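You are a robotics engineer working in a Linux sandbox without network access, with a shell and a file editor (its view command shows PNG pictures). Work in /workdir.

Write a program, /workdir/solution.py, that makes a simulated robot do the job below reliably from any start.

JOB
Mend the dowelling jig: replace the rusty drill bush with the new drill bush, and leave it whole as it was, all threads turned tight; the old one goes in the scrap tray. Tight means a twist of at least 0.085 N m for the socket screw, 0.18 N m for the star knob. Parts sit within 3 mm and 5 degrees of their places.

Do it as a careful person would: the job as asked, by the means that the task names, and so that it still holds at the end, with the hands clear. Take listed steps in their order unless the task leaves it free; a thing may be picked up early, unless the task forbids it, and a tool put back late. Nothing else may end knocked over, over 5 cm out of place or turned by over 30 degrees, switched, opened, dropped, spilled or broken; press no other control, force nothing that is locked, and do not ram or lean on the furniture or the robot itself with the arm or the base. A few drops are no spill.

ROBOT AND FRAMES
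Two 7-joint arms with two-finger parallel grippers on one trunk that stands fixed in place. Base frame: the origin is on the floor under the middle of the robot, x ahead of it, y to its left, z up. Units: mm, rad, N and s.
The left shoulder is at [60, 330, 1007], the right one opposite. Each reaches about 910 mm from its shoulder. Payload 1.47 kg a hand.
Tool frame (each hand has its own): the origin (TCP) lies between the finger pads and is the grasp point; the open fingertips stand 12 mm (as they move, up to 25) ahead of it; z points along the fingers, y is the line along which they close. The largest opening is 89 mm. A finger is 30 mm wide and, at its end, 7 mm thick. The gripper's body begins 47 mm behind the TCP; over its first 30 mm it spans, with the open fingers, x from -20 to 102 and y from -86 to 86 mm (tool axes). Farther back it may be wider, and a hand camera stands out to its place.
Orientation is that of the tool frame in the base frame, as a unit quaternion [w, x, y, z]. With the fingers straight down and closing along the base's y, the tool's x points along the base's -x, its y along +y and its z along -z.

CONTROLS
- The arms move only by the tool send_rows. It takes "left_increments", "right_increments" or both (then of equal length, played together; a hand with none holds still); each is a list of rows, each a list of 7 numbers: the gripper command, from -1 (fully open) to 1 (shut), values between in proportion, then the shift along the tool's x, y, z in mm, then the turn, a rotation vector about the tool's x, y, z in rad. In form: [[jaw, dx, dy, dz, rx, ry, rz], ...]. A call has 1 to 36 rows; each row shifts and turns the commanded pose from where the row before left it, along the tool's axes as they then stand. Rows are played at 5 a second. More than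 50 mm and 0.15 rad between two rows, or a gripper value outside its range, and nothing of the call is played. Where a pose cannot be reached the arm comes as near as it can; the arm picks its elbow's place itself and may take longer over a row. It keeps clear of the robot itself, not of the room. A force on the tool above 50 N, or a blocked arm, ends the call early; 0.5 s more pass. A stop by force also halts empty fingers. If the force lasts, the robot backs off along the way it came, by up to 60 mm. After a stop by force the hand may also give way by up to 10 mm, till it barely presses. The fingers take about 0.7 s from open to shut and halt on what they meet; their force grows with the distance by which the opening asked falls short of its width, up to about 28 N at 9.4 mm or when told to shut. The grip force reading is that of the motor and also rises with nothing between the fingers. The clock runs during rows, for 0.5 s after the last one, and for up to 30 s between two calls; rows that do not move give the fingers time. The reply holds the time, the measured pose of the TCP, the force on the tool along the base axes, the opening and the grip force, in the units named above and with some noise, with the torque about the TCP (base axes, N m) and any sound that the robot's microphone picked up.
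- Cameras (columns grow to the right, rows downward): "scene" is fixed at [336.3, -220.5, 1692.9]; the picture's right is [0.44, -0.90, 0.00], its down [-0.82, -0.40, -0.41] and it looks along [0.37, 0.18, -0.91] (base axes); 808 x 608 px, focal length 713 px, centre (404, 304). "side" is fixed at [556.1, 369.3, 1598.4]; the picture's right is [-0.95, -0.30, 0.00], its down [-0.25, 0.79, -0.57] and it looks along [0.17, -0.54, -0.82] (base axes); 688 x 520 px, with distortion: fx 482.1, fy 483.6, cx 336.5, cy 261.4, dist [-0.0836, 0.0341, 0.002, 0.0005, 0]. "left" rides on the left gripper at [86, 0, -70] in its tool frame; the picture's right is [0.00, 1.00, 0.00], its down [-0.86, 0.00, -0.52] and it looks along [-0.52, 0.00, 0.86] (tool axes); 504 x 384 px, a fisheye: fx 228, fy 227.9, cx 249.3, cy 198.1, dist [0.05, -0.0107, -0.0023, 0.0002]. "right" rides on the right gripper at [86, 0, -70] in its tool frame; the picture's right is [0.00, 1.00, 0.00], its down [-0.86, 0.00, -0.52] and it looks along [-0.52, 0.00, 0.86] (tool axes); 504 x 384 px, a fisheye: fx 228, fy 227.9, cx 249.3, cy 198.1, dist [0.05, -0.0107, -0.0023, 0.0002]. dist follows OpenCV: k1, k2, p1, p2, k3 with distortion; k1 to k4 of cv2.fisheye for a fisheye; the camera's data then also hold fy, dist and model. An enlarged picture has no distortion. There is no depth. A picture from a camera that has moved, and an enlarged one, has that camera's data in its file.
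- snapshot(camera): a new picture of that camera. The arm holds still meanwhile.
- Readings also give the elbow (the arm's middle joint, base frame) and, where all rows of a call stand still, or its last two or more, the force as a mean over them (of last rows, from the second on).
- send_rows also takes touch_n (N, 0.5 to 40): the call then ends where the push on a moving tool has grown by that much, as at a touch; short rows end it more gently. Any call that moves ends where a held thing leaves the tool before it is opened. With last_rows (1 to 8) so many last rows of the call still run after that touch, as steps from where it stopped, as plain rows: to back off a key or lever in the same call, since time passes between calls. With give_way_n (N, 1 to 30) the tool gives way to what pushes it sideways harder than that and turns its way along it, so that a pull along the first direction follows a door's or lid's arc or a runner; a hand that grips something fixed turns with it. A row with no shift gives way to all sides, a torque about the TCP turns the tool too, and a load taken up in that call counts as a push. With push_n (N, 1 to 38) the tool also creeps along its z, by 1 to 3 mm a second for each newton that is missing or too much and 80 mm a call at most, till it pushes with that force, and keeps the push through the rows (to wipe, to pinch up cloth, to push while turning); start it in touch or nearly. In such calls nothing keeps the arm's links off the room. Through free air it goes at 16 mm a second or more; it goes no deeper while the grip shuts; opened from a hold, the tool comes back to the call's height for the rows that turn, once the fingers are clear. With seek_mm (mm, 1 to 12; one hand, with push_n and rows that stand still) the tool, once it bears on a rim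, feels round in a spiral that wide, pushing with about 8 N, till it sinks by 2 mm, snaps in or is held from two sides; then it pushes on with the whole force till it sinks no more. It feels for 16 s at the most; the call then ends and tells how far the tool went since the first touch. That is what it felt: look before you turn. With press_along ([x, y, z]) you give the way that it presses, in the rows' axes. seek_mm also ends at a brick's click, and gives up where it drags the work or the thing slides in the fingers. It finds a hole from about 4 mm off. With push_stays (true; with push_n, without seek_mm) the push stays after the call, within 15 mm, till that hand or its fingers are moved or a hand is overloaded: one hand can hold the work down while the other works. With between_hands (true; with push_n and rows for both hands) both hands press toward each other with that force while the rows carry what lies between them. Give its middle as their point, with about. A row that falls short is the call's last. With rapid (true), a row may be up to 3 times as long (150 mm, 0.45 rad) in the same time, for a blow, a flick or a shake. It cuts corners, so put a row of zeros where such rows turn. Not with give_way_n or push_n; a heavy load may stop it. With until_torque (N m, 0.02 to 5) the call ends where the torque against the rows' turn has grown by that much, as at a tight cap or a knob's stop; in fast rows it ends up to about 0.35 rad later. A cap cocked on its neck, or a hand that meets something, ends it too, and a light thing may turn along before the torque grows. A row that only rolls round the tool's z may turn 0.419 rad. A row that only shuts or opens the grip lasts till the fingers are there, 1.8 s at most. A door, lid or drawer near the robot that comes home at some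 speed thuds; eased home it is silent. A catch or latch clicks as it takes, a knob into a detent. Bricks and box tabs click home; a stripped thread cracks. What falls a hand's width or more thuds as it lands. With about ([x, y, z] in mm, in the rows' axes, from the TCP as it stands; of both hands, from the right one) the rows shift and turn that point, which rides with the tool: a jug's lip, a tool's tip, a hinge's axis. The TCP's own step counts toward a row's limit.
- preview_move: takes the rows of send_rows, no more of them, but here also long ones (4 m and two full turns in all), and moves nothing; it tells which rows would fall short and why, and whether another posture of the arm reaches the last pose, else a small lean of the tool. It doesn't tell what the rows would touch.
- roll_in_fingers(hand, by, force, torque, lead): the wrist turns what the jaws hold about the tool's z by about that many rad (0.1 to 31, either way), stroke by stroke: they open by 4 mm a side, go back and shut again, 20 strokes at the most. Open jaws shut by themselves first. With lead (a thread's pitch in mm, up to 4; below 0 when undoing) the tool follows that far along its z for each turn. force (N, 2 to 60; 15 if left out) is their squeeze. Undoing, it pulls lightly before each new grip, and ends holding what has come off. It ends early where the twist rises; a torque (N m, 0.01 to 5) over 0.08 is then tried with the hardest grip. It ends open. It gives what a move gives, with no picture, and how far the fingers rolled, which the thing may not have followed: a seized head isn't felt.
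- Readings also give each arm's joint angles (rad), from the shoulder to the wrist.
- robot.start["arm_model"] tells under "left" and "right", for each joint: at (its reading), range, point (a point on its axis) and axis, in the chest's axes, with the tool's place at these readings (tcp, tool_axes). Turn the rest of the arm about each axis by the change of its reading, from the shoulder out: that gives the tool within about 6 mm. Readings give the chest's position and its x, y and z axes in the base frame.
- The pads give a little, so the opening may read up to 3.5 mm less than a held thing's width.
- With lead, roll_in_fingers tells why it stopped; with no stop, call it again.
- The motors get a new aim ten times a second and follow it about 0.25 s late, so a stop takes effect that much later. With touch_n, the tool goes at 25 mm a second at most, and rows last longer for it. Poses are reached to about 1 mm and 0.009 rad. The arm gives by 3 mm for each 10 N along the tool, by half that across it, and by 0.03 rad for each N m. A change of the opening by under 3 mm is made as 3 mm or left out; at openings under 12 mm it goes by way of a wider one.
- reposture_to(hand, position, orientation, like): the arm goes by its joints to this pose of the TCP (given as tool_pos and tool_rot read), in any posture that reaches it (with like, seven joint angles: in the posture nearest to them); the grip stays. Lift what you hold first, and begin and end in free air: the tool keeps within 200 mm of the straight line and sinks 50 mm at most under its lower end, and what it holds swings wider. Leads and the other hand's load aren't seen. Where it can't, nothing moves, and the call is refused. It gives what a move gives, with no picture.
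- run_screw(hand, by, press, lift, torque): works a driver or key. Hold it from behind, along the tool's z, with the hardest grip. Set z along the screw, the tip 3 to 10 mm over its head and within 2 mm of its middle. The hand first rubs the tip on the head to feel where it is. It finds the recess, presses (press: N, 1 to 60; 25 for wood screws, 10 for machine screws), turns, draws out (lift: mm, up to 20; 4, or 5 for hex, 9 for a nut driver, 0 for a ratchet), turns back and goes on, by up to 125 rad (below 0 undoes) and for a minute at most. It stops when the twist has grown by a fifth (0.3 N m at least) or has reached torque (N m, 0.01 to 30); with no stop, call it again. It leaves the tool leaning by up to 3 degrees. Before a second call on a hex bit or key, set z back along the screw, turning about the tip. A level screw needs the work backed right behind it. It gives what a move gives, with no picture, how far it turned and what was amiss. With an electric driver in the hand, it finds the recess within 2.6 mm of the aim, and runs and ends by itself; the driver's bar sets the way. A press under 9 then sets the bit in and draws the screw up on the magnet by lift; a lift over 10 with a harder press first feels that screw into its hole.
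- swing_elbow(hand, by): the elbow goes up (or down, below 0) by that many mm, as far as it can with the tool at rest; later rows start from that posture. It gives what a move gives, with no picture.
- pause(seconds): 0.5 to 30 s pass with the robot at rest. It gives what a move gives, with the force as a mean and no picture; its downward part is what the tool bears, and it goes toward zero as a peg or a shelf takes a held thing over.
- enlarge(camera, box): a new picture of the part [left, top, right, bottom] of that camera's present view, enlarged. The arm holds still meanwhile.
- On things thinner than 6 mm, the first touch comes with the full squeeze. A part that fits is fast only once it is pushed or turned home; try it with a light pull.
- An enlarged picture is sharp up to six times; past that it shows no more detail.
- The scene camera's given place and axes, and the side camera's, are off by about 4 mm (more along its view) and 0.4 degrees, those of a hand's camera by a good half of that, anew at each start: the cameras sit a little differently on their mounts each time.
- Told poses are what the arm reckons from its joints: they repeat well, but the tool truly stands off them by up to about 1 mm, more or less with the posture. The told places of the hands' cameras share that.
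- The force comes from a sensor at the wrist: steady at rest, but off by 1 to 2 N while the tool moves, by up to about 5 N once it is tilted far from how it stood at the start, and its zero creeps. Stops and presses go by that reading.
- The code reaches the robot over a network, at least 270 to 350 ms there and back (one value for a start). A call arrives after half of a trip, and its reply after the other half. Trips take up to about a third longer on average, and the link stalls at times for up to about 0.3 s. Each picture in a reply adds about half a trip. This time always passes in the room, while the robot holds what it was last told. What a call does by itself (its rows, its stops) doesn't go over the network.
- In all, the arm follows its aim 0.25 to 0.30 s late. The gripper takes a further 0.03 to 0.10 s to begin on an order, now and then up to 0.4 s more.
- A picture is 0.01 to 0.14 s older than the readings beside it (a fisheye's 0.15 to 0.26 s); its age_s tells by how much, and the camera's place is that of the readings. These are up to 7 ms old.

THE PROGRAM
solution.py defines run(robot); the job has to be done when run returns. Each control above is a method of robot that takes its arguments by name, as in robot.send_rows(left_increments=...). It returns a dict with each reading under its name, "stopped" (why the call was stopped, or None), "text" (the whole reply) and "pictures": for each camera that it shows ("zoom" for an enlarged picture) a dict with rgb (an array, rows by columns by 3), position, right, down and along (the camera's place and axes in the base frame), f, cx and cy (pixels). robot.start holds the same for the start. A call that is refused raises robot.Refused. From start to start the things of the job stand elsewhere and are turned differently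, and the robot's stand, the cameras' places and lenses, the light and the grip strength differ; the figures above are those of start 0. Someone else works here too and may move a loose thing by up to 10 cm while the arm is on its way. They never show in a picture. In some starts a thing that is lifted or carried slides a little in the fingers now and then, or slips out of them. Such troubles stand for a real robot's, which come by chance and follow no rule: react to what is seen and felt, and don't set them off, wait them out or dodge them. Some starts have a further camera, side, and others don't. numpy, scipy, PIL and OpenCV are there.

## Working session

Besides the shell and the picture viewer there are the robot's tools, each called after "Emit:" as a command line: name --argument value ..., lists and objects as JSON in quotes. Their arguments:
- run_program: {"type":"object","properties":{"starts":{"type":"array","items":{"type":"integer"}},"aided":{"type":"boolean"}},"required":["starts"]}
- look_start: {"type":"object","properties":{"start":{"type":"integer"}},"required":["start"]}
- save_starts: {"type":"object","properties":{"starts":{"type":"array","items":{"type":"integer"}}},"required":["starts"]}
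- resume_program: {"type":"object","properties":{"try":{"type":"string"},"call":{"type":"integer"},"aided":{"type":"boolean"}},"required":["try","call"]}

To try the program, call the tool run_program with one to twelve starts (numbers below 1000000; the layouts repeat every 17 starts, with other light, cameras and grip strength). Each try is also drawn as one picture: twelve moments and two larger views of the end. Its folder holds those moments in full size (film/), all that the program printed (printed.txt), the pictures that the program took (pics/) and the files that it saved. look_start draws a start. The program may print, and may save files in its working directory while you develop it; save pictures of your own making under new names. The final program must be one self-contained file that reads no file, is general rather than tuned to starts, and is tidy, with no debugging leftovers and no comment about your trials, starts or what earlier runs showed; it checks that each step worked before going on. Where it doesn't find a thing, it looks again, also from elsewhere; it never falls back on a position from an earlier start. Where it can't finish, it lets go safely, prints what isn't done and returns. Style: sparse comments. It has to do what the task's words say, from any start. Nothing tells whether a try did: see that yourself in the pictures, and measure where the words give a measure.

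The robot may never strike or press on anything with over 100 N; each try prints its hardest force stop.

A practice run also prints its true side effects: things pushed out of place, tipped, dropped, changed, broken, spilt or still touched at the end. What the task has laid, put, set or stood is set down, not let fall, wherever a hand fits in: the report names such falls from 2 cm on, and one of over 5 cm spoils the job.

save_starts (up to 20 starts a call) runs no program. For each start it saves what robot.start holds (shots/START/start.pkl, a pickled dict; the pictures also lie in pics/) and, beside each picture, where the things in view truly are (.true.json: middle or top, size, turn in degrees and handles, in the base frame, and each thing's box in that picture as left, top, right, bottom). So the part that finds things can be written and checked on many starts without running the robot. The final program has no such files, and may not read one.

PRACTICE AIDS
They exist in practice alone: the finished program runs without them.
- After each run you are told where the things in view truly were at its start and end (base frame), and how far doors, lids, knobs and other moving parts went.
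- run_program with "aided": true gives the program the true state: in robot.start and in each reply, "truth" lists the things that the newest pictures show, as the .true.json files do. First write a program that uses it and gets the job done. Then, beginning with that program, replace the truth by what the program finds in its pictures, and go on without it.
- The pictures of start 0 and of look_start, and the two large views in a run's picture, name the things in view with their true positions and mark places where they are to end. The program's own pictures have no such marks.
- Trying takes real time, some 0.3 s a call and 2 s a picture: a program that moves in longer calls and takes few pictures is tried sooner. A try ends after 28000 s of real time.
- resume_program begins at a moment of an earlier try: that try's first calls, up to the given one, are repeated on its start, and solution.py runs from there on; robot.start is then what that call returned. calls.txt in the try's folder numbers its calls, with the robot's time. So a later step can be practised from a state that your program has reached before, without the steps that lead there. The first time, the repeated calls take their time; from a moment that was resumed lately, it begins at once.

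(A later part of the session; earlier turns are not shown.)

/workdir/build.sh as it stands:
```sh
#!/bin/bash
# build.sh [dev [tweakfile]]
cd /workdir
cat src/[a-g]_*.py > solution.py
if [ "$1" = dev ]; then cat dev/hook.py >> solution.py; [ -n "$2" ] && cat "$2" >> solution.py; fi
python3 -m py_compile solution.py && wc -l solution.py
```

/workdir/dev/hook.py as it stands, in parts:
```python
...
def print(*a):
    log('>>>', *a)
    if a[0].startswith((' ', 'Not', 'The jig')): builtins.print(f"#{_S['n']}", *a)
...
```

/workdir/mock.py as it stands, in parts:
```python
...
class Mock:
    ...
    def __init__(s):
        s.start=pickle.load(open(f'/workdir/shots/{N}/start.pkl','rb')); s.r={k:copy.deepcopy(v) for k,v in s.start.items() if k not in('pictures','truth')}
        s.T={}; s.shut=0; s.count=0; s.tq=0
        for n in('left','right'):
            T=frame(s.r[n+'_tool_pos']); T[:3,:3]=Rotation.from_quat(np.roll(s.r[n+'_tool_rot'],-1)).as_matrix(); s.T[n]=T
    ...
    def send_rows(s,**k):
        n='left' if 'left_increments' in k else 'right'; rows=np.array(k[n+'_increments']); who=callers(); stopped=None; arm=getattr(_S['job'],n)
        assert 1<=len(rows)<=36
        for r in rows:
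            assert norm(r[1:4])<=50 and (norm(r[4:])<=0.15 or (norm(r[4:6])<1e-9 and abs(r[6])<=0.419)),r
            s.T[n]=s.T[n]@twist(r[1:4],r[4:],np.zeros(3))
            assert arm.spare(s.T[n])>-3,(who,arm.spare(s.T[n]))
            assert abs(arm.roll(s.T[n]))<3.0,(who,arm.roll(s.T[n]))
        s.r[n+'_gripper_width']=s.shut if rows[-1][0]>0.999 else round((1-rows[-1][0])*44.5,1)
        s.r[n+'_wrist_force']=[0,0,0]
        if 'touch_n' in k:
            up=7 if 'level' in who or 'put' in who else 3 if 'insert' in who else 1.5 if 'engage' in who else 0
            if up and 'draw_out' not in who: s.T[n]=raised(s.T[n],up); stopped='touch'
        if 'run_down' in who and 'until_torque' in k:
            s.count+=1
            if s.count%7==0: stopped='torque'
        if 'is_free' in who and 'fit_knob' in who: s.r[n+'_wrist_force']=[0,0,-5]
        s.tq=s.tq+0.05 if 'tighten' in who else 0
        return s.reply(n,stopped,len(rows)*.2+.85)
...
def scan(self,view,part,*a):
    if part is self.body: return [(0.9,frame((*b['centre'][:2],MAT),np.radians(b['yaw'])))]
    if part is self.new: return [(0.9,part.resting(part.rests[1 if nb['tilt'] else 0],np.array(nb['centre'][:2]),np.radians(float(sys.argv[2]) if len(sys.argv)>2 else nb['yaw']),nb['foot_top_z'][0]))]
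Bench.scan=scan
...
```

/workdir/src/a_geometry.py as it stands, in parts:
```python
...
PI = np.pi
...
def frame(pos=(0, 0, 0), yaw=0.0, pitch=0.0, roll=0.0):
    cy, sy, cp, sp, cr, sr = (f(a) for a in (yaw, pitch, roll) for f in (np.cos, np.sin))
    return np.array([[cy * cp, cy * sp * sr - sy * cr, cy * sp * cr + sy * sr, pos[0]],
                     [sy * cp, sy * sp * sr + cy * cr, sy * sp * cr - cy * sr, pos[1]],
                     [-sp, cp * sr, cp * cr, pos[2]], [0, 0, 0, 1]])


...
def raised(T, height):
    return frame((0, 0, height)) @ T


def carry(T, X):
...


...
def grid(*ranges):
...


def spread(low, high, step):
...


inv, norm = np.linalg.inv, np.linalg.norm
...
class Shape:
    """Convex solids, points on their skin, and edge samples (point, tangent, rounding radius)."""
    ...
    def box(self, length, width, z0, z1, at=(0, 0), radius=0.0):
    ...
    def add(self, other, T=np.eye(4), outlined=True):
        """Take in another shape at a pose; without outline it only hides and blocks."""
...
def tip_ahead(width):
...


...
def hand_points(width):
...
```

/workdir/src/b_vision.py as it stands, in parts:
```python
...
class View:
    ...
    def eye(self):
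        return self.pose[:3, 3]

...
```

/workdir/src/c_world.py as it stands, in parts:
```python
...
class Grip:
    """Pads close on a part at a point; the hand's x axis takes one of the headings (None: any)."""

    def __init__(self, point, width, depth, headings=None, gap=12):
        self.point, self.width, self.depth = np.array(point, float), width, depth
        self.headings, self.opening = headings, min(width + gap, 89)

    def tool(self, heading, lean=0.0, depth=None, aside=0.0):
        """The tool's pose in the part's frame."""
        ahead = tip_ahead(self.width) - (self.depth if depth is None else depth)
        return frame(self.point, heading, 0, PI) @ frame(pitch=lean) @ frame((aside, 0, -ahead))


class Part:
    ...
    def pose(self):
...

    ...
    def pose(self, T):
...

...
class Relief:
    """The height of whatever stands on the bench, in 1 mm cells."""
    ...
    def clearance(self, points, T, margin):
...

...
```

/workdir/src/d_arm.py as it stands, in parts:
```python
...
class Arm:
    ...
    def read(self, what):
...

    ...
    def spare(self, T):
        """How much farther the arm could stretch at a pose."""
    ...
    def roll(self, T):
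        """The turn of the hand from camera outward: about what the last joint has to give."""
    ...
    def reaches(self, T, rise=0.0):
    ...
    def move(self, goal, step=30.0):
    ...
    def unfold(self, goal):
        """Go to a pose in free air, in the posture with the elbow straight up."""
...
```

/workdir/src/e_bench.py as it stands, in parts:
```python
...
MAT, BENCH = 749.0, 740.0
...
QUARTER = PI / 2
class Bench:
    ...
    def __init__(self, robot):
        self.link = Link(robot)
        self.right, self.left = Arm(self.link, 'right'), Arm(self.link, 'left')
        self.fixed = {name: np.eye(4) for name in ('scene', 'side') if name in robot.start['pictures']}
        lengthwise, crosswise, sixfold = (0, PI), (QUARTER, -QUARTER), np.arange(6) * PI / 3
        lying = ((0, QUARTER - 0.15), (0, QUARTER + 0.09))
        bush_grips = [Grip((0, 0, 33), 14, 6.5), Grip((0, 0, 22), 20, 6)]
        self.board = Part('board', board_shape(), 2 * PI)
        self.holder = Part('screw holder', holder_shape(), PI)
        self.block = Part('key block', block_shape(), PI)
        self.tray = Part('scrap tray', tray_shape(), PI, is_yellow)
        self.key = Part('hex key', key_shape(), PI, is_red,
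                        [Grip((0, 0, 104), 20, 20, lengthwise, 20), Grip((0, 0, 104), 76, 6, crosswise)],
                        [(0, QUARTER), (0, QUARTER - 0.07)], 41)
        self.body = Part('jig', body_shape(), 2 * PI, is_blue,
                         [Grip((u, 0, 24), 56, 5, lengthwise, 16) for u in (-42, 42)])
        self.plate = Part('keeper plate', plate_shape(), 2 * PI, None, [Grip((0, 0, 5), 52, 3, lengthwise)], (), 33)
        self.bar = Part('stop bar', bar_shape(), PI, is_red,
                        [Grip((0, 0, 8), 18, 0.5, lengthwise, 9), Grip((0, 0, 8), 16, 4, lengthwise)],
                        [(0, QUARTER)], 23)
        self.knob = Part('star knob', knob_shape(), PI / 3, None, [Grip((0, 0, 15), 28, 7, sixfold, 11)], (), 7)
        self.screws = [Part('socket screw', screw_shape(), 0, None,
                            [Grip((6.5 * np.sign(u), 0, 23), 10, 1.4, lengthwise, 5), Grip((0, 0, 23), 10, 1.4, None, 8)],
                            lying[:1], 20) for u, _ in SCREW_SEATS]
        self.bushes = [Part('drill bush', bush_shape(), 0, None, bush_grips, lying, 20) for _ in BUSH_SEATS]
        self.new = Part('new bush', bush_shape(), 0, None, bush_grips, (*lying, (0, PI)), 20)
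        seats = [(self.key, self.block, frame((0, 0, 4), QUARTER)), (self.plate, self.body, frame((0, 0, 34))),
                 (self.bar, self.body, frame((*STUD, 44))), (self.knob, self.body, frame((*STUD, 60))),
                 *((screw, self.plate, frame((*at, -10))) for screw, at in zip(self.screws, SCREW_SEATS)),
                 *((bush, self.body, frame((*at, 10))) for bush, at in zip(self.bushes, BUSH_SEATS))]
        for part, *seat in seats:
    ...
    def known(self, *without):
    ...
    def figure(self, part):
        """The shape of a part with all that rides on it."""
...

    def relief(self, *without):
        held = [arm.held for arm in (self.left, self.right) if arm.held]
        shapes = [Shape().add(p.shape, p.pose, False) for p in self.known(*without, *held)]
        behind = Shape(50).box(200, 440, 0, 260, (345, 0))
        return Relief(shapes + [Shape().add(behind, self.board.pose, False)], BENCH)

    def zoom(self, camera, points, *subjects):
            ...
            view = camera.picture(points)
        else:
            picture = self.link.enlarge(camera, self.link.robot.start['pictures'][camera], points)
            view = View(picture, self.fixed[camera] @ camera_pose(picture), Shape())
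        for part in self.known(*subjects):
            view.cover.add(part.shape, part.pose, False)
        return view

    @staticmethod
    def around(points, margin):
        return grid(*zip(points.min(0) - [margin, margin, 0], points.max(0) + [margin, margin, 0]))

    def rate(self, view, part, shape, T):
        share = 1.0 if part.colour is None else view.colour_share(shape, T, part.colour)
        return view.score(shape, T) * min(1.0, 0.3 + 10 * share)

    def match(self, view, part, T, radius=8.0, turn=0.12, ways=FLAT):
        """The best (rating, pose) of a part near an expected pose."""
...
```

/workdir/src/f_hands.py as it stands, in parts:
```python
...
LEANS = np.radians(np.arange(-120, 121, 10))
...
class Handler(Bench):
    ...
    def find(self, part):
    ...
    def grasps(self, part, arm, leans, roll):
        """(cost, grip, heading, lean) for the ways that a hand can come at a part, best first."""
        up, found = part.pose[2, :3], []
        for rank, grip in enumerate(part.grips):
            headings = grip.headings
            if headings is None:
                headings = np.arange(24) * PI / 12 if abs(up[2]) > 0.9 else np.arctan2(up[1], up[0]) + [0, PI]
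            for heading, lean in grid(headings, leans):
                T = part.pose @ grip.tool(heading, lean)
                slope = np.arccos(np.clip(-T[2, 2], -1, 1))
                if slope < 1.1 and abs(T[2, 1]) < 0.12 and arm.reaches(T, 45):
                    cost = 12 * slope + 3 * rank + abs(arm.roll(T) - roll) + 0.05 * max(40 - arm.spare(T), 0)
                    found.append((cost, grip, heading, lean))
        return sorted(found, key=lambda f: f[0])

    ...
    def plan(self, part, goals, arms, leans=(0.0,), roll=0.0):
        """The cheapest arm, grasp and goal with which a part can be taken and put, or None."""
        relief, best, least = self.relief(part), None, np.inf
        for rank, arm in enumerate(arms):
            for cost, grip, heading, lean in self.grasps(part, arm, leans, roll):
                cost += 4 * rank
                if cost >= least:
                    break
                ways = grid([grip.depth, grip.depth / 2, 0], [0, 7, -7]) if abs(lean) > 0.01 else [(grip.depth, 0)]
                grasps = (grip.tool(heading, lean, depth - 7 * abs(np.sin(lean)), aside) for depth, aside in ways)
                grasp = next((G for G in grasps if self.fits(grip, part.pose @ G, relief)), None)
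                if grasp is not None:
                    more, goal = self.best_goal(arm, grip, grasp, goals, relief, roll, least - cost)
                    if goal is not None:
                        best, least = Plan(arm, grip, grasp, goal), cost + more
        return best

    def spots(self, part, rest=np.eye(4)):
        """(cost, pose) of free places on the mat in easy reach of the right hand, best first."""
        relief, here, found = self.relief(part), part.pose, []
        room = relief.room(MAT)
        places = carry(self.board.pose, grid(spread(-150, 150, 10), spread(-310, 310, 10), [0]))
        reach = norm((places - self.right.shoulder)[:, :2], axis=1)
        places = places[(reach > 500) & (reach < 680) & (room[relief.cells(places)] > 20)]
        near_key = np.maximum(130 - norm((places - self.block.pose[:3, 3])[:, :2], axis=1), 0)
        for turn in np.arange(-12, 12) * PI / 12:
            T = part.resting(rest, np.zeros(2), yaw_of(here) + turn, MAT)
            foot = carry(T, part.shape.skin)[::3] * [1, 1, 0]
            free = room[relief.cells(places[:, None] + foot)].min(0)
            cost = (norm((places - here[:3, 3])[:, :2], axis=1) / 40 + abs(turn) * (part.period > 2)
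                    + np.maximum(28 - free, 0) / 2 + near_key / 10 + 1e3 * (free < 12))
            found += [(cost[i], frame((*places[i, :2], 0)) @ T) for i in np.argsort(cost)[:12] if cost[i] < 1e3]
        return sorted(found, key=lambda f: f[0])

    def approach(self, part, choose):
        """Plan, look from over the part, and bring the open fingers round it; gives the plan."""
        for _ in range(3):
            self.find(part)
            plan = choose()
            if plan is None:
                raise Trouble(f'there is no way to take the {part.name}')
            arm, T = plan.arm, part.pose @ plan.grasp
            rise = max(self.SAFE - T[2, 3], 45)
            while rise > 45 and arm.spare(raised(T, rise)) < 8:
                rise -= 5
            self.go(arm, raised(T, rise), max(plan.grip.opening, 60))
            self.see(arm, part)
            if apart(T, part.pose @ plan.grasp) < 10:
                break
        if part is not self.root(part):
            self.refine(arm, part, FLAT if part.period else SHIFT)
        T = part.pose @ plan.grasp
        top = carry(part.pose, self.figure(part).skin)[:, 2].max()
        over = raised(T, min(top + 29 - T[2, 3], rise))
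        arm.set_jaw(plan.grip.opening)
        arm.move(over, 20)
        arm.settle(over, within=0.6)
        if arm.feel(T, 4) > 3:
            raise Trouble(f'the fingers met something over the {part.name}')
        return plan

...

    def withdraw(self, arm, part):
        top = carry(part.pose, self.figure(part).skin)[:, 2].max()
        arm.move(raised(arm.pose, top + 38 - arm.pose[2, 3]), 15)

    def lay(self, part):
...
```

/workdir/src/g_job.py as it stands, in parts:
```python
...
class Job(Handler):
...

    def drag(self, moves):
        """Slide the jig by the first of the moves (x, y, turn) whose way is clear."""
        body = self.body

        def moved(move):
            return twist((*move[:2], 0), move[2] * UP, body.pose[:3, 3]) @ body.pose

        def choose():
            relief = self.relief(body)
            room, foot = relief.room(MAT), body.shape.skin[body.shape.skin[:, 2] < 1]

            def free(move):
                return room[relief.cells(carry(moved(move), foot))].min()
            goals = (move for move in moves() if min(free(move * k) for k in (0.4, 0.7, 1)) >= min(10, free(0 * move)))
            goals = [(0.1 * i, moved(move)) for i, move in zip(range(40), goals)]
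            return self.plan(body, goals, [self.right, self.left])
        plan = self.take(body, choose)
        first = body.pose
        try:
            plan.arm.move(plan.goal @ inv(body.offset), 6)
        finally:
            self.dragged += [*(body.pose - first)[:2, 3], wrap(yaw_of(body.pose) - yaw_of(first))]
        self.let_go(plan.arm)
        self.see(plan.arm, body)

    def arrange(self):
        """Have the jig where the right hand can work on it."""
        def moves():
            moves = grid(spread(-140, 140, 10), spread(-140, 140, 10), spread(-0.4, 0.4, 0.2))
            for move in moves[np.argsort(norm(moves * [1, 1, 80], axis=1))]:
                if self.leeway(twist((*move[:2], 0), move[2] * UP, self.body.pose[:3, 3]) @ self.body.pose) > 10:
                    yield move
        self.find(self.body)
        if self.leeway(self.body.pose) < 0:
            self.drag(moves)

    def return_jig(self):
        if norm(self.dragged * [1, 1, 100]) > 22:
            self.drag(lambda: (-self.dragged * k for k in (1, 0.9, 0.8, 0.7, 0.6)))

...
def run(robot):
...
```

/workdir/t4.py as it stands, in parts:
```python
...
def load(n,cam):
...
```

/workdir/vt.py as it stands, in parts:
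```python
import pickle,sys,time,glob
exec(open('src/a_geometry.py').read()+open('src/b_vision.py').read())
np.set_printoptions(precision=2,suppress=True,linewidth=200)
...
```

```bash
cd /workdir; cat > ed.py <<'E'
A,B,C,D,E,F,G=['src/'+x for x in('a_geometry.py','b_vision.py','c_world.py','d_arm.py','e_bench.py','f_hands.py','g_job.py')]
def sub(f,a,b,n=1):
    s=open(f).read(); assert s.count(a)>=1,(f,a); assert n==0 or s.count(a)==1,('many',f,a); open(f,'w').write(s.replace(a,b))
def cut(f,a,b,new):
    s=open(f).read(); i=s.index(a); j=s.index(b,i) if b else len(s); open(f,'w').write(s[:i]+new+s[j:])
E
python3 - <<'E'
exec(open('ed.py').read())
sub(C,'''    def __init__(self, point, width, depth, headings=None, gap=12):
        self.point, self.width, self.depth = np.array(point, float), width, depth
''','''    def __init__(self, point, width, depth, headings=None, gap=12, roll=0.0):
        self.point, self.width, self.depth = np.array(point, float), width, depth
        self.base = frame(point, roll=roll)
''')
sub(C,"return frame(self.point, heading, 0, PI) @ frame(pitch=lean)","return self.base @ frame(yaw=heading, roll=PI) @ frame(pitch=lean)")
sub(E,"Grip((0, 0, 22), 20, 6)]","Grip((0, 0, 22), 20, 6), Grip((0, 0, 20), 40, 3, lengthwise, 14, -QUARTER)]")
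sub(F,"abs(T[2, 1]) < 0.12","abs(T[2, 1]) < 0.17")
sub(E,'''    def relief(self, *without):
        held = [arm.held for arm in (self.left, self.right) if arm.held]
        shapes = [Shape().add(p.shape, p.pose, False) for p in self.known(*without, *held)]
        behind = Shape(50).box(200, 440, 0, 260, (345, 0))
        return Relief(shapes + [Shape().add(behind, self.board.pose, False)], BENCH)
''','''    def relief(self, *without, kept=()):
        held = [arm.held for arm in (self.left, self.right) if arm.held]
        things = [(p.shape, p.pose) for p in self.known(*without, *held)]
        things += [(Shape(50).box(200, 440, 0, 260, (345, 0)), self.board.pose), *kept]      # the leaflet's stand
        return Relief([Shape().add(shape, T, False) for shape, T in things], BENCH)
''')
sub(F,'''    def spots(self, part, rest=np.eye(4)):
        """(cost, pose) of free places on the mat in easy reach of the right hand, best first."""
        relief, here, found = self.relief(part), part.pose, []
''','''    def spots(self, part, rest=np.eye(4)):
        """Free places for a part that leave room for the larger ones still on the jig."""
        kept = []
        for larger in (self.plate, self.bar):
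            if larger is part:
                break
            if larger.seated:
                kept += [(larger.shape, T) for _, T in self.free_places(larger, np.eye(4), kept)[:1]]
        return self.free_places(part, rest, kept) or self.free_places(part, rest, [])

    def free_places(self, part, rest, kept):
        """(cost, pose) of places on the mat in easy reach of the right hand, best first."""
        relief, here, found = self.relief(part, kept=kept), part.pose, []
''')
sub(F,"(reach > 500) & (reach < 680)","(reach > 490) & (reach < 690)")
s=open('mock.py').read().replace("if up and 'draw_out' not in who","if up and 'draw_out' not in who and 'approach' not in who"); open('mock.py','w').write(s)
E
./build.sh dev; seq 0 16 | xargs -P2 -I{} sh -c 'python3 mock.py {} 2>&1 | tail -8 | cut -c1-200'; for y in 0 30 60 90 120 150 200 250 300; do python3 mock.py 2 $y | tail -2 | cut -c1-100; grep -E "plan (new)" /tmp/mock2/log.txt | head -4; done
```

```text
1882 solution.py
#376 The jig is mended.
1 sim time 757.3000000000003 calls 376 dragged [0. 0. 0.]
#376 The jig is mended.
0 sim time 760.5000000000003 calls 376 dragged [0. 0. 0.]
#27   there is no way to take the new bush
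#29   there is no way to take the new bush
#29   there is no way to take the new bush
#29   there is no way to take the new bush
#29   there is no way to take the new bush
#29 Not done: fetch the new bush, take the knob off, take the stop bar off, undo the screws, take the keeper plate off, tell the rusty bush, scrap the rusty bush, fit the new bush, fit the keeper plat
2 sim time 72.85 calls 30 dragged [0. 0. 0.]
#376 The jig is mended.
3 sim time 763.2999999999993 calls 376 dragged [0. 0. 0.]
#376 The jig is mended.
4 sim time 766.2999999999996 calls 376 dragged [0. 0. 0.]
#388 The jig is mended.
5 sim time 767.9999999999995 calls 388 dragged [-20.   0.   0.]
#376 The jig is mended.
6 sim time 766.6999999999992 calls 376 dragged [0. 0. 0.]
#397 The jig is mended.
7 sim time 786.9499999999996 calls 397 dragged [-15.9 -12.   -0. ]
#394 The jig is mended.
8 sim time 808.7999999999995 calls 394 dragged [ 0.09 -0.09 -0.  ]
#379 The jig is mended.
9 sim time 757.8499999999995 calls 379 dragged [0. 0. 0.]
#394 The jig is mended.
10 sim time 794.0000000000005 calls 394 dragged [-0. -0. -0.]
#394 The jig is mended.
11 sim time 781.3999999999994 calls 394 dragged [-0.1  0.   0. ]
#391   there is no way to take the jig
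#391   there is no way to take the jig
#391   there is no way to take the jig
#391   there is no way to take the jig
#391   there is no way to take the jig
#391 Not done: slide the jig back, take the hands away.
12 sim time 793.5999999999993 calls 392 dragged [-40. -20.   0.]
#376 The jig is mended.
13 sim time 748.2999999999998 calls 376 dragged [0. 0. 0.]
#394 The jig is mended.
14 sim time 795.7999999999993 calls 394 dragged [-12.09  -5.92   0.06]
#382 The jig is mended.
15 sim time 769.7999999999996 calls 382 dragged [0. 0. 0.]
#379 The jig is mended.
16 sim time 752.2499999999998 calls 379 dragged [0. 0. 0.]
#29 Not done: fetch the new bush, take the knob off, take the stop bar off, undo the screws, take th
2 sim time 72.85 calls 30 dragged [0. 0. 0.]
     plan new bush NONE 0.1s
     plan new bush NONE 0.1s
     plan new bush NONE 0.1s
     plan new bush NONE 0.1s
#432 The jig is mended.
2 sim time 847.0000000000009 calls 432 dragged [0. 0. 0.]
     plan new bush NONE 0.2s
     plan new bush left w20 at [835. 157. 771.] slope 39 roll 1.10 -> [676. -35. 786.] slope 39 roll -0.02 0.1s
     plan new bush NONE 0.7s
     plan new bush right w14 at [697. -47. 786.] slope 1 roll 0.94 -> [687. -23. 786.] slope 1 roll -0.07 0.0s
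#432 The jig is mended.
2 sim time 845.4000000000009 calls 432 dragged [0. 0. 0.]
     plan new bush NONE 0.2s
     plan new bush left w14 at [839. 148. 771.] slope 29 roll 0.39 -> [684. -40. 786.] slope 29 roll -0.01 0.1s
     plan new bush NONE 0.7s
     plan new bush right w14 at [697. -47. 786.] slope 1 roll 0.94 -> [687. -23. 786.] slope 1 roll -0.07 0.0s
#432 The jig is mended.
2 sim time 845.8000000000008 calls 432 dragged [0. 0. 0.]
     plan new bush NONE 0.2s
     plan new bush left w14 at [847. 148. 771.] slope 29 roll -0.30 -> [691. -43. 786.] slope 29 roll -0.01 0.1s
     plan new bush NONE 0.7s
     plan new bush right w14 at [697. -47. 786.] slope 1 roll 0.94 -> [687. -23. 786.] slope 1 roll -0.07 0.1s
#432 The jig is mended.
2 sim time 847.4000000000009 calls 432 dragged [0. 0. 0.]
     plan new bush NONE 0.2s
     plan new bush left w14 at [843. 150. 769.] slope 39 roll -1.02 -> [688. -42. 784.] slope 39 roll -0.02 0.1s
     plan new bush NONE 0.6s
     plan new bush right w14 at [697. -47. 786.] slope 1 roll 0.94 -> [687. -23. 786.] slope 1 roll -0.07 0.0s
#29 Not done: fetch the new bush, take the knob off, take the stop bar off, undo the screws, take th
2 sim time 72.85 calls 30 dragged [0. 0. 0.]
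     plan new bush NONE 0.1s
     plan new bush NONE 0.1s
     plan new bush NONE 0.1s
     plan new bush NONE 0.1s
#29 Not done: fetch the new bush, take the knob off, take the stop bar off, undo the screws, take th
2 sim time 72.85 calls 30 dragged [0. 0. 0.]
     plan new bush NONE 0.1s
     plan new bush NONE 0.1s
     plan new bush NONE 0.1s
     plan new bush NONE 0.1s
#376 The jig is mended.
2 sim time 764.3000000000003 calls 376 dragged [0. 0. 0.]
     plan new bush left w14 at [822. 155. 770.] slope 31 roll 0.17 -> [642. -38. 792.] slope 50 roll 2.28 0.2s
     plan new bush right w14 at [665. -40. 800.] slope 0 roll 0.01 -> [665. -40. 800.] slope 0 roll 0.01 0.0s
     plan new bush right w14 at [665. -40. 800.] slope 0 roll 0.01 -> [ 698. -213.  810.] slope 0 roll -0.43 0.1s
     plan new bush right w14 at [665. -40. 800.] slope 0 roll 0.01 -> [ 698. -213.  810.] slope 0 roll -0.43 0.1s
#29 Not done: fetch the new bush, take the knob off, take the stop bar off, undo the screws, take th
2 sim time 72.85 calls 30 dragged [0. 0. 0.]
     plan new bush NONE 0.1s
     plan new bush NONE 0.1s
     plan new bush NONE 0.1s
     plan new bush NONE 0.1s
```

```bash
cd /workdir; python3 - <<'E'
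import json,cv2,glob
ims=[]
for c in('scene','side','left'):
    try: T=json.load(open(f'shots/2/pics/000_{c}.true.json'))['things']
    except: continue
    for t in T:
        if t['name']=='drill bush' and t['tilt']>10:
            print(c,t); l,tp,r,b=t['box']; im=cv2.imread(f'shots/2/pics/000_{c}.png'); x,y=(l+r)//2,(tp+b)//2
            ims.append(cv2.resize(im[max(y-50,0):y+50,max(x-50,0):x+50],(500,500),interpolation=cv2.INTER_CUBIC))
cv2.imwrite('m.png',cv2.hconcat(ims))
E
cut -c1-160 /tmp/mock12/log.txt | tail -22 | head -8
```

```text
scene {'name': 'drill bush', 'centre': [840.0, 148.0, 749.0], 'size': [20.0, 19.0, 40.0], 'yaw': 22.0, 'tilt': 82, 'foot_top_z': [734.0, 764.0], 'box': [153, 239, 184, 254]}
side {'name': 'drill bush', 'centre': [840.0, 148.0, 749.0], 'size': [20.0, 19.0, 40.0], 'yaw': 22.0, 'tilt': 82, 'foot_top_z': [734.0, 764.0], 'box': [279, 214, 294, 229]}
left {'name': 'drill bush', 'centre': [840.0, 148.0, 749.0], 'size': [20.0, 19.0, 40.0], 'yaw': 22.0, 'tilt': 82, 'foot_top_z': [734.0, 764.0], 'box': [257, 267, 274, 275]}
#386 784s r relax<fit_knob<work<run x1  p[646.1  14.7 842.8] tilt0.0 q7 -1.40 r -1.40 w28 F[0 0 0] Tz0 
#387 785s r release<fit_knob<work<run x1  p[646.1  14.7 842.8] tilt0.0 q7 -1.40 r -1.40 w39.0 F[0 0 0] Tz0 
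#388 786s r move<withdraw<fit_knob<work x2  p[646.1  14.7 869. ] tilt0.0 q7 -1.40 r -1.40 w39.0 F[0 0 0] Tz0 
#389 788s r travel<go<check_seated<fit_knob x3  p[667.3 -41.4 889. ] tilt0.0 q7 -1.40 r -1.40 w89.0 F[0 0 0] Tz0 
#390 enlarge right [96, 0, 383, 286] _zoom<measure<see<check_seated
     match[64] jig 0.90 moved 0.0 c[631.    7.  782.5] yaw -63.0 tilt 0.0
#391 enlarge right [203, 79, 283, 158] _zoom<refine<_refine<check_seated
     refine[65] star knob True 0.90 moved [ 0. -0.  0.] c[646.1  14.7 820. ] yaw 110.7 tilt 0.0
```

View /workdir/m.png

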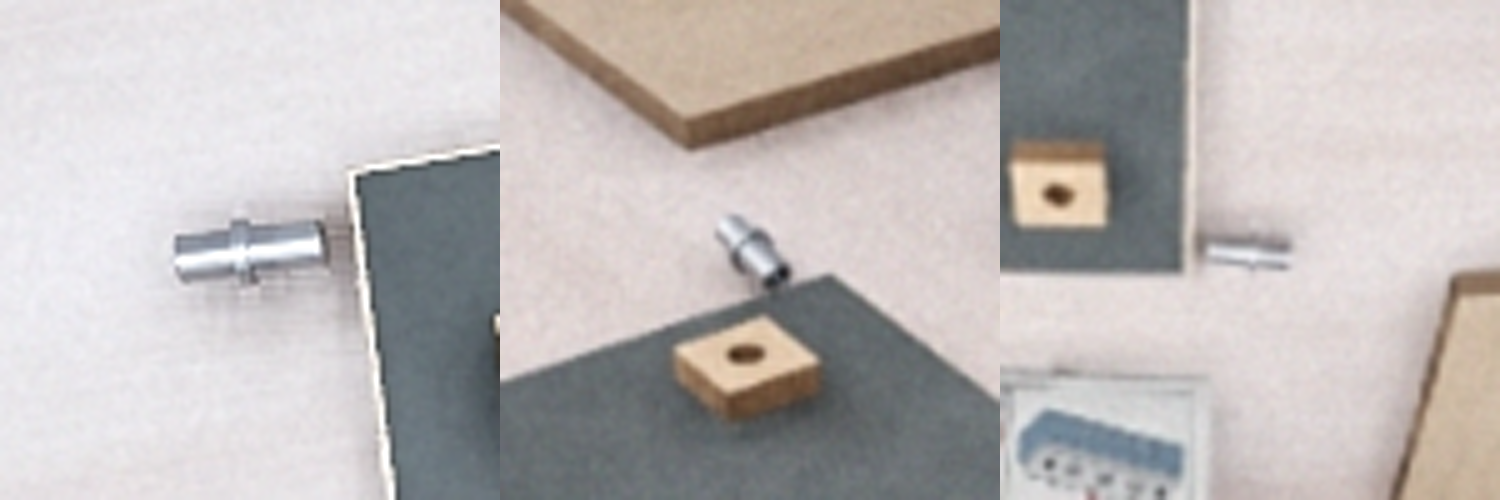

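Emit:
save_starts --starts '[19,36,53,70,87,104]'

```text
shots/19: start.pkl, pics/000_scene.true.json, pics/000_right.true.json, pics/000_left.true.json, pics/000_side.true.json
shots/36: start.pkl, pics/000_scene.true.json, pics/000_right.true.json, pics/000_left.true.json, pics/000_side.true.json
shots/53: start.pkl, pics/000_scene.true.json, pics/000_right.true.json, pics/000_left.true.json, pics/000_side.true.json
shots/70: start.pkl, pics/000_scene.true.json, pics/000_right.true.json, pics/000_left.true.json, pics/000_side.true.json
shots/87: start.pkl, pics/000_scene.true.json, pics/000_right.true.json, pics/000_left.true.json, pics/000_side.true.json
shots/104: start.pkl, pics/000_scene.true.json, pics/000_right.true.json, pics/000_left.true.json, pics/000_side.true.json
```

```bash
cd /workdir; python3 - <<'E'
import json
for s in (2,19,36,53,70,87,104):
    T=json.load(open(f'shots/{s}/pics/000_scene.true.json'))['things']
    print(s,[(t['centre'],t['yaw'],t['tilt']) for t in T if t['name']=='drill bush' and t['centre'][2]<770],[(t['centre'],t['yaw']) for t in T if 'body' in t['name']])
E
```

```text
2 [([840.0, 148.0, 749.0], 22.0, 82)] [([704.0, -205.0, 782.0], -40.0)]
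19 [([840.0, 148.0, 749.0], 22.0, 82)] [([704.0, -205.0, 782.0], -40.0)]
36 [([840.0, 148.0, 749.0], 22.0, 82)] [([704.0, -205.0, 782.0], -40.0)]
53 [([840.0, 148.0, 749.0], 22.0, 82)] [([704.0, -205.0, 782.0], -40.0)]
70 [([840.0, 148.0, 749.0], 22.0, 82)] [([704.0, -205.0, 782.0], -40.0)]
87 [([840.0, 148.0, 749.0], 22.0, 82)] [([704.0, -205.0, 782.0], -40.0)]
104 [([840.0, 148.0, 749.0], 22.0, 82)] [([704.0, -205.0, 782.0], -40.0)]
```

```bash
cd /workdir; python3 - <<'E'
exec(open('ed.py').read())
cut(F,"        up, found = part.pose[2, :3], []","    @staticmethod\n    def fits",'''        found = []
        for rank, grip in enumerate(part.grips):
            for heading, lean in grid(grip.headings, leans):
                T = part.pose @ grip.tool(heading, lean)
                slope, cant = np.arccos(np.clip(-T[2, 2], -1, 1)), abs(T[2, 1])
                if slope < 1.1 and cant < 0.5 and arm.reaches(T, 45):
                    cost = (12 * slope + 20 * cant + 3 * rank + abs(arm.roll(T) - roll)
                            + 0.05 * max(40 - arm.spare(T), 0))
                    found.append((cost, grip, heading, lean))
        return sorted(found, key=lambda f: f[0])

''')
cut(F,"                ways = grid([grip.depth","                grasp = next(",'''                ways = grid(spread(min(grip.depth, 2), grip.depth, 1.5)[::-1], [0, 7, -7] if abs(lean) > 0.01 else [0])
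                grasps = (grip.tool(heading, lean, depth, aside) for depth, aside in ways)
''')
sub(F,'''        top = carry(part.pose, self.figure(part).skin)[:, 2].max()
        over = raised(T, min(top + 29 - T[2, 3], rise))
''','''        over = self.clear_of(part, T, 4)
''')
sub(F,'''    def withdraw(self, arm, part):
        top = carry(part.pose, self.figure(part).skin)[:, 2].max()
        arm.move(raised(arm.pose, top + 38 - arm.pose[2, 3]), 15)
''','''    def clear_of(self, part, T, gap):
        """A tool pose drawn back along its fingers until their tips are a gap short of the part."""
        points = carry(inv(T) @ part.pose, self.figure(part).skin)
        return T @ frame((0, 0, points[:, 2].min() - tip_ahead(20) - gap))

    def withdraw(self, arm, part):
        arm.move(self.clear_of(part, arm.pose, 12), 15)
''')
sub(C,"headings=None, gap=12, roll=0.0","headings, gap=12, roll=0.0")
sub(C,"takes one of the headings (None: any).","takes one of the headings.")
sub(E,"        lying = ((0","        anyhow = np.arange(36) * PI / 18\n        lying = ((0")
sub(E,"[Grip((0, 0, 33), 14, 6.5), Grip((0, 0, 22), 20, 6), Grip(","[Grip((0, 0, 33), 14, 6.5, anyhow), Grip((0, 0, 22), 20, 6, anyhow, 7),\n                      Grip(")
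sub(E,"1.4, None, 8)","1.4, anyhow, 8)")
sub(G,"def drag(self, moves):","def drag(self, moves, gap):")
sub(G,">= min(10, free(0 * move))",">= min(gap, free(0 * move))")
sub(G,"self.drag(moves)","self.drag(moves, 10)")
sub(G,"for k in (1, 0.9, 0.8, 0.7, 0.6)))","for k in np.arange(10, 3, -1) / 10), 3)")
sub(G,"(0.1 * i, moved(move))","(0.3 * i, moved(move))")
E
./build.sh dev; for n in 0 5 7 12 13 14; do python3 mock.py $n | tail -2; done;  for y in 0 30 90 150 175 180 185 200  300; do python3 mock.py 2 $y | tail -2 | cut -c1-100; grep -E "plan (new)" /tmp/mock2/log.txt | head -6; done
```

```text
1885 solution.py
#376 The jig is mended.
0 sim time 760.9000000000003 calls 376 dragged [0. 0. 0.]
#388 The jig is mended.
5 sim time 768.7999999999995 calls 388 dragged [-20.   0.   0.]
#397 The jig is mended.
7 sim time 788.3499999999995 calls 397 dragged [-16. -12.   0.]
#401 The jig is mended.
12 sim time 809.9499999999992 calls 401 dragged [-16.  -8.   0.]
#376 The jig is mended.
13 sim time 748.2999999999997 calls 376 dragged [0. 0. 0.]
#394 The jig is mended.
14 sim time 796.5999999999992 calls 394 dragged [-12.09  -5.92   0.06]
#29 Not done: fetch the new bush, take the knob off, take the stop bar off, undo the screws, take th
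2 sim time 72.85 calls 30 dragged [0. 0. 0.]
     plan new bush NONE 0.5s
     plan new bush NONE 0.4s
     plan new bush NONE 0.3s
     plan new bush NONE 0.3s
     plan new bush NONE 0.3s
     plan new bush NONE 0.3s
#29 Not done: fetch the new bush, take the knob off, take the stop bar off, undo the screws, take th
2 sim time 72.85 calls 30 dragged [0. 0. 0.]
     plan new bush NONE 0.4s
     plan new bush NONE 0.4s
     plan new bush NONE 0.3s
     plan new bush NONE 0.3s
     plan new bush NONE 0.3s
     plan new bush NONE 0.3s
#29 Not done: fetch the new bush, take the knob off, take the stop bar off, undo the screws, take th
2 sim time 72.85 calls 30 dragged [0. 0. 0.]
     plan new bush NONE 0.2s
     plan new bush NONE 0.2s
     plan new bush NONE 0.2s
     plan new bush NONE 0.2s
     plan new bush NONE 0.2s
     plan new bush NONE 0.2s
#29 Not done: fetch the new bush, take the knob off, take the stop bar off, undo the screws, take th
2 sim time 72.85 calls 30 dragged [0. 0. 0.]
     plan new bush NONE 0.3s
     plan new bush NONE 0.3s
     plan new bush NONE 0.3s
     plan new bush NONE 0.3s
     plan new bush NONE 0.3s
     plan new bush NONE 0.3s
#29 Not done: fetch the new bush, take the knob off, take the stop bar off, undo the screws, take th
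2 sim time 72.85 calls 30 dragged [0. 0. 0.]
     plan new bush NONE 0.3s
     plan new bush NONE 0.3s
     plan new bush NONE 0.2s
     plan new bush NONE 0.2s
     plan new bush NONE 0.2s
     plan new bush NONE 0.2s
#29 Not done: fetch the new bush, take the knob off, take the stop bar off, undo the screws, take th
2 sim time 72.85 calls 30 dragged [0. 0. 0.]
     plan new bush NONE 0.3s
     plan new bush NONE 0.4s
     plan new bush NONE 0.3s
     plan new bush NONE 0.4s
     plan new bush NONE 0.4s
     plan new bush NONE 0.4s
#29 Not done: fetch the new bush, take the knob off, take the stop bar off, undo the screws, take th
2 sim time 72.85 calls 30 dragged [0. 0. 0.]
     plan new bush NONE 0.3s
     plan new bush NONE 0.3s
     plan new bush NONE 0.4s
     plan new bush NONE 0.3s
     plan new bush NONE 0.3s
     plan new bush NONE 0.3s
#29 Not done: fetch the new bush, take the knob off, take the stop bar off, undo the screws, take th
2 sim time 72.85 calls 30 dragged [0. 0. 0.]
     plan new bush NONE 0.5s
     plan new bush NONE 0.5s
     plan new bush NONE 0.5s
     plan new bush NONE 0.5s
     plan new bush NONE 0.5s
     plan new bush NONE 0.5s
#29 Not done: fetch the new bush, take the knob off, take the stop bar off, undo the screws, take th
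2 sim time 72.85 calls 30 dragged [0. 0. 0.]
     plan new bush NONE 0.7s
     plan new bush NONE 0.6s
     plan new bush NONE 0.6s
     plan new bush NONE 0.6s
     plan new bush NONE 0.6s
     plan new bush NONE 0.6s
```

```bash
cd /workdir; sed -i "s/,nb\['foot_top_z'\]\[0\]))\]/,max(740,nb['foot_top_z'][0])))]/" mock.py; for y in 0 30 90 150 175 180 185 200  300; do python3 mock.py 2 $y | tail -2 | cut -c1-100; grep -E "plan (new)" /tmp/mock2/log.txt | head -4; done
```

```text
#29 Not done: fetch the new bush, take the knob off, take the stop bar off, undo the screws, take th
2 sim time 72.85 calls 30 dragged [0. 0. 0.]
     plan new bush NONE 0.4s
     plan new bush NONE 0.3s
     plan new bush NONE 0.3s
     plan new bush NONE 0.3s
#396 The jig is mended.
2 sim time 810.2000000000005 calls 396 dragged [0. 0. 0.]
     plan new bush NONE 0.6s
     plan new bush left w14 at [840. 139. 775.] slope 30 roll 0.98 -> [690. -48. 784.] slope 30 roll -0.12 0.4s
     plan new bush NONE 1.6s
     plan new bush right w14 at [697. -47. 779.] slope 1 roll 0.94 -> [687. -23. 779.] slope 1 roll -0.07 0.2s
#396 The jig is mended.
2 sim time 809.6000000000005 calls 396 dragged [0. 0. 0.]
     plan new bush NONE 0.3s
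     plan new bush left w14 at [850. 148. 771.] slope 29 roll -0.30 -> [694. -45. 780.] slope 29 roll -0.01 0.2s
     plan new bush NONE 1.7s
     plan new bush right w14 at [696. -47. 779.] slope 1 roll 0.94 -> [687. -23. 779.] slope 1 roll -0.07 0.2s
#396 The jig is mended.
2 sim time 810.2000000000005 calls 396 dragged [0. 0. 0.]
     plan new bush NONE 0.7s
     plan new bush left w14 at [842. 166. 773.] slope 22 roll -1.24 -> [703. -37. 782.] slope 22 roll -0.09 0.5s
     plan new bush NONE 1.8s
     plan new bush right w14 at [698. -43. 779.] slope 1 roll 0.68 -> [677. -33. 779.] slope 1 roll -0.07 0.2s
#29 Not done: fetch the new bush, take the knob off, take the stop bar off, undo the screws, take th
2 sim time 72.85 calls 30 dragged [0. 0. 0.]
     plan new bush NONE 0.5s
     plan new bush NONE 0.3s
     plan new bush NONE 0.2s
     plan new bush NONE 0.3s
#376 The jig is mended.
2 sim time 762.5000000000002 calls 376 dragged [0. 0. 0.]
     plan new bush left w14 at [832. 163. 774.] slope 28 roll -1.50 -> [666. -27. 787.] slope 60 roll 0.22 0.4s
     plan new bush right w14 at [685. -40. 800.] slope 0 roll -0.00 -> [685. -40. 800.] slope 0 roll -0.00 0.0s
     plan new bush right w14 at [685. -40. 800.] slope 0 roll -0.00 -> [ 698. -213.  810.] slope 0 roll -0.34 0.2s
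     plan new bush right w14 at [685. -40. 800.] slope 0 roll -0.00 -> [ 698. -213.  810.] slope 0 roll -0.34 0.2s
#376 The jig is mended.
2 sim time 762.5000000000002 calls 376 dragged [0. 0. 0.]
     plan new bush left w14 at [831. 162. 774.] slope 28 roll -1.59 -> [655. -18. 787.] slope 60 roll -0.02 0.6s
     plan new bush right w14 at [675. -30. 800.] slope 0 roll -0.07 -> [675. -30. 800.] slope 0 roll -0.07 0.0s
     plan new bush right w14 at [675. -30. 800.] slope 0 roll -0.07 -> [ 698. -213.  810.] slope 0 roll -0.34 0.3s
     plan new bush right w14 at [675. -30. 800.] slope 0 roll -0.07 -> [ 698. -213.  810.] slope 0 roll -0.34 0.2s
#376 The jig is mended.
2 sim time 763.1000000000003 calls 376 dragged [0. 0. 0.]
     plan new bush left w14 at [830. 164. 774.] slope 33 roll -1.84 -> [668. -28. 790.] slope 50 roll 0.17 0.6s
     plan new bush right w14 at [685. -40. 800.] slope 0 roll -0.00 -> [685. -40. 800.] slope 0 roll -0.00 0.0s
     plan new bush right w14 at [685. -40. 800.] slope 0 roll -0.00 -> [ 698. -213.  810.] slope 0 roll -0.25 0.2s
     plan new bush right w14 at [685. -40. 800.] slope 0 roll -0.00 -> [ 698. -213.  810.] slope 0 roll -0.25 0.2s
#376 The jig is mended.
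2 sim time 763.1000000000003 calls 376 dragged [0. 0. 0.]
     plan new bush left w14 at [822. 142. 775.] slope 33 roll -1.02 -> [592. 104. 791.] slope 50 roll -1.06 1.0s
     plan new bush right w14 at [575.  90. 800.] slope 0 roll -0.01 -> [575.  90. 800.] slope 0 roll -0.01 0.0s
     plan new bush right w14 at [575.  90. 800.] slope 0 roll -0.01 -> [ 698. -213.  810.] slope 0 roll -0.34 0.2s
     plan new bush right w14 at [575.  90. 800.] slope 0 roll -0.01 -> [ 698. -213.  810.] slope 0 roll -0.34 0.2s
```

```bash
cd /workdir; cat > t6.py <<'E'
import sys; sys.argv=['',2,175]
s=open('/workdir/mock.py').read().replace("run(M);","_S['job']=J=Job(M); J.unfold(); J.find(J.new) #")
exec(s)
p=J.new; arm=J.left; rel=J.relief(p); print=builtins.print
print(p.pose)
for gi in (0,1):
  g=p.grips[gi]; out=[]
  for h,l in grid(np.radians(np.arange(0,360,2.5)),LEANS):
    for d,a in grid([2,3.5],[0,7,-7]):
        T=p.pose@g.tool(h,l,d,a)
        if T[2,2]>-.7 or abs(arm.roll(T))>2.6: continue
        sp=arm.spare(T)
        if sp<0: continue
        out.append((min(rel.clearance(hand_points(w),T,1) for w in(g.width,g.opening)),sp,np.degrees(h),np.degrees(l),d,a,T[2,1],np.degrees(np.arccos(-T[2,2]))))
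  out.sort(reverse=True); print(np.array(out[:12])); print(np.array([o for o in out if o[1]>10][:5]))
E
python3 t6.py
```

```text
[[ -1.    -0.01   0.09 838.1 ]
 [  0.09  -0.15   0.99 128.3 ]
 [  0.     0.99   0.15 746.92]
 [  0.     0.     0.     1.  ]]
[[  4.04   1.   252.5   80.     2.    -7.     0.3   17.32]
 [  4.04   1.    72.5  -80.     2.     7.    -0.3   17.32]
 [  3.92   1.56 252.5   80.     2.     0.     0.3   17.32]
 [  3.92   1.56  72.5  -80.     2.     0.    -0.3   17.32]
 [  3.8    2.05 252.5   80.     2.     7.     0.3   17.32]
 [  3.8    2.05  72.5  -80.     2.    -7.    -0.3   17.32]
 [  3.26  10.72 250.    80.     2.    -7.     0.34  19.78]
 [  3.26  10.72  70.   -80.     2.     7.    -0.34  19.78]
 [  3.16  11.23 250.    80.     2.     0.     0.34  19.78]
 [  3.16  11.23  70.   -80.     2.     0.    -0.34  19.78]
 [  3.06  11.68 250.    80.     2.     7.     0.34  19.78]
 [  3.06  11.68  70.   -80.     2.    -7.    -0.34  19.78]]
[[  3.26  10.72 250.    80.     2.    -7.     0.34  19.78]
 [  3.26  10.72  70.   -80.     2.     7.    -0.34  19.78]
 [  3.16  11.23 250.    80.     2.     0.     0.34  19.78]
 [  3.16  11.23  70.   -80.     2.     0.    -0.34  19.78]
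 [  3.06  11.68 250.    80.     2.     7.     0.34  19.78]]
[[  2.16   0.04 252.5   80.     2.     0.     0.3   17.32]
 [  2.16   0.04  72.5  -80.     2.     0.    -0.3   17.32]
 [  2.04   0.63 252.5   80.     2.     7.     0.3   17.32]
 [  2.04   0.63  72.5  -80.     2.    -7.    -0.3   17.32]
 [  1.48   9.06 250.    80.     2.    -7.     0.34  19.78]
 [  1.48   9.06  70.   -80.     2.     7.    -0.34  19.78]
 [  1.38   9.68 250.    80.     2.     0.     0.34  19.78]
 [  1.38   9.68  70.   -80.     2.     0.    -0.34  19.78]
 [  1.28  10.24 250.    80.     2.     7.     0.34  19.78]
 [  1.28  10.24  70.   -80.     2.    -7.    -0.34  19.78]
 [  0.98   1.54 252.5   70.     2.    -7.     0.3   20.41]
 [  0.98   1.54  72.5  -70.     2.     7.    -0.3   20.41]]
[[  1.28  10.24 250.    80.     2.     7.     0.34  19.78]
 [  1.28  10.24  70.   -80.     2.    -7.    -0.34  19.78]
 [  0.7   18.35  67.5  -80.     2.     7.    -0.38  22.24]
 [  0.7   18.35 247.5   80.     2.    -7.     0.38  22.24]
 [  0.62  18.93  67.5  -80.     2.     0.    -0.38  22.24]]
```

```bash
cd /workdir; python3 - <<'E'
exec(open('ed.py').read())
sub(E,"np.arange(36) * PI / 18","np.arange(72) * PI / 36")
sub(E,"14, 6.5, anyhow)","14, 6.5, anyhow, 10)")
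E
./build.sh dev; for y in 0 170 175 180 185 190; do python3 mock.py 2 $y | tail -2 | cut -c1-100; grep -E "plan (new)" /tmp/mock2/log.txt | head -4; done
```

```text
1885 solution.py
#385 The jig is mended.
2 sim time 784.5000000000005 calls 385 dragged [0. 0. 0.]
     plan new bush NONE 1.1s
     plan new bush left w14 at [831. 141. 771.] slope 25 roll 1.18 -> [663. -31. 780.] slope 25 roll 1.45 0.6s
     plan new bush right w14 at [668. -41. 781.] slope 21 roll 2.42 -> [658. -40. 785.] slope 60 roll -0.21 2.1s
     plan new bush right w14 at [675. -30. 800.] slope 0 roll 0.02 -> [675. -30. 800.] slope 0 roll 0.02 0.0s
#416 The jig is mended.
2 sim time 838.1000000000006 calls 416 dragged [0. 0. 0.]
     plan new bush NONE 0.9s
     plan new bush left w14 at [833. 163. 771.] slope 25 roll -1.52 -> [698. -30. 780.] slope 25 roll -0.37 1.0s
     plan new bush NONE 3.8s
     plan new bush right w14 at [698. -39. 779.] slope 1 roll 0.34 -> [678. -35. 779.] slope 1 roll 0.10 0.5s
#405 The jig is mended.
2 sim time 822.8000000000005 calls 405 dragged [0. 0. 0.]
     plan new bush NONE 0.8s
     plan new bush left w14 at [832. 162. 771.] slope 25 roll -1.63 -> [699. -32. 780.] slope 25 roll -0.20 0.6s
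     plan new bush NONE 2.0s
     plan new bush right w14 at [698. -41. 779.] slope 1 roll 0.51 -> [677. -34. 779.] slope 1 roll 0.01 0.3s
#376 The jig is mended.
2 sim time 762.1000000000003 calls 376 dragged [0. 0. 0.]
     plan new bush left w14 at [832. 163. 774.] slope 28 roll -1.50 -> [666. -27. 787.] slope 60 roll 0.22 0.7s
     plan new bush right w14 at [685. -40. 800.] slope 0 roll -0.00 -> [685. -40. 800.] slope 0 roll -0.00 0.0s
     plan new bush right w14 at [685. -40. 800.] slope 0 roll -0.00 -> [ 698. -213.  810.] slope 0 roll -0.34 0.3s
     plan new bush right w14 at [685. -40. 800.] slope 0 roll -0.00 -> [ 698. -213.  810.] slope 0 roll -0.34 0.3s
#376 The jig is mended.
2 sim time 762.1000000000003 calls 376 dragged [0. 0. 0.]
     plan new bush left w14 at [831. 162. 774.] slope 28 roll -1.59 -> [655. -18. 787.] slope 60 roll -0.02 0.6s
     plan new bush right w14 at [675. -30. 800.] slope 0 roll 0.02 -> [675. -30. 800.] slope 0 roll 0.02 0.0s
     plan new bush right w14 at [675. -30. 800.] slope 0 roll 0.02 -> [ 698. -213.  810.] slope 0 roll -0.25 0.3s
     plan new bush right w14 at [675. -30. 800.] slope 0 roll 0.02 -> [ 698. -213.  810.] slope 0 roll -0.25 0.3s
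#376 The jig is mended.
2 sim time 762.5000000000002 calls 376 dragged [0. 0. 0.]
     plan new bush left w14 at [832. 161. 774.] slope 26 roll -1.73 -> [667. -27. 787.] slope 60 roll 0.22 0.7s
     plan new bush right w14 at [685. -40. 800.] slope 0 roll -0.00 -> [685. -40. 800.] slope 0 roll -0.00 0.0s
     plan new bush right w14 at [685. -40. 800.] slope 0 roll -0.00 -> [ 698. -213.  810.] slope 0 roll -0.17 0.3s
     plan new bush right w14 at [685. -40. 800.] slope 0 roll -0.00 -> [ 698. -213.  810.] slope 0 roll -0.17 0.2s
```

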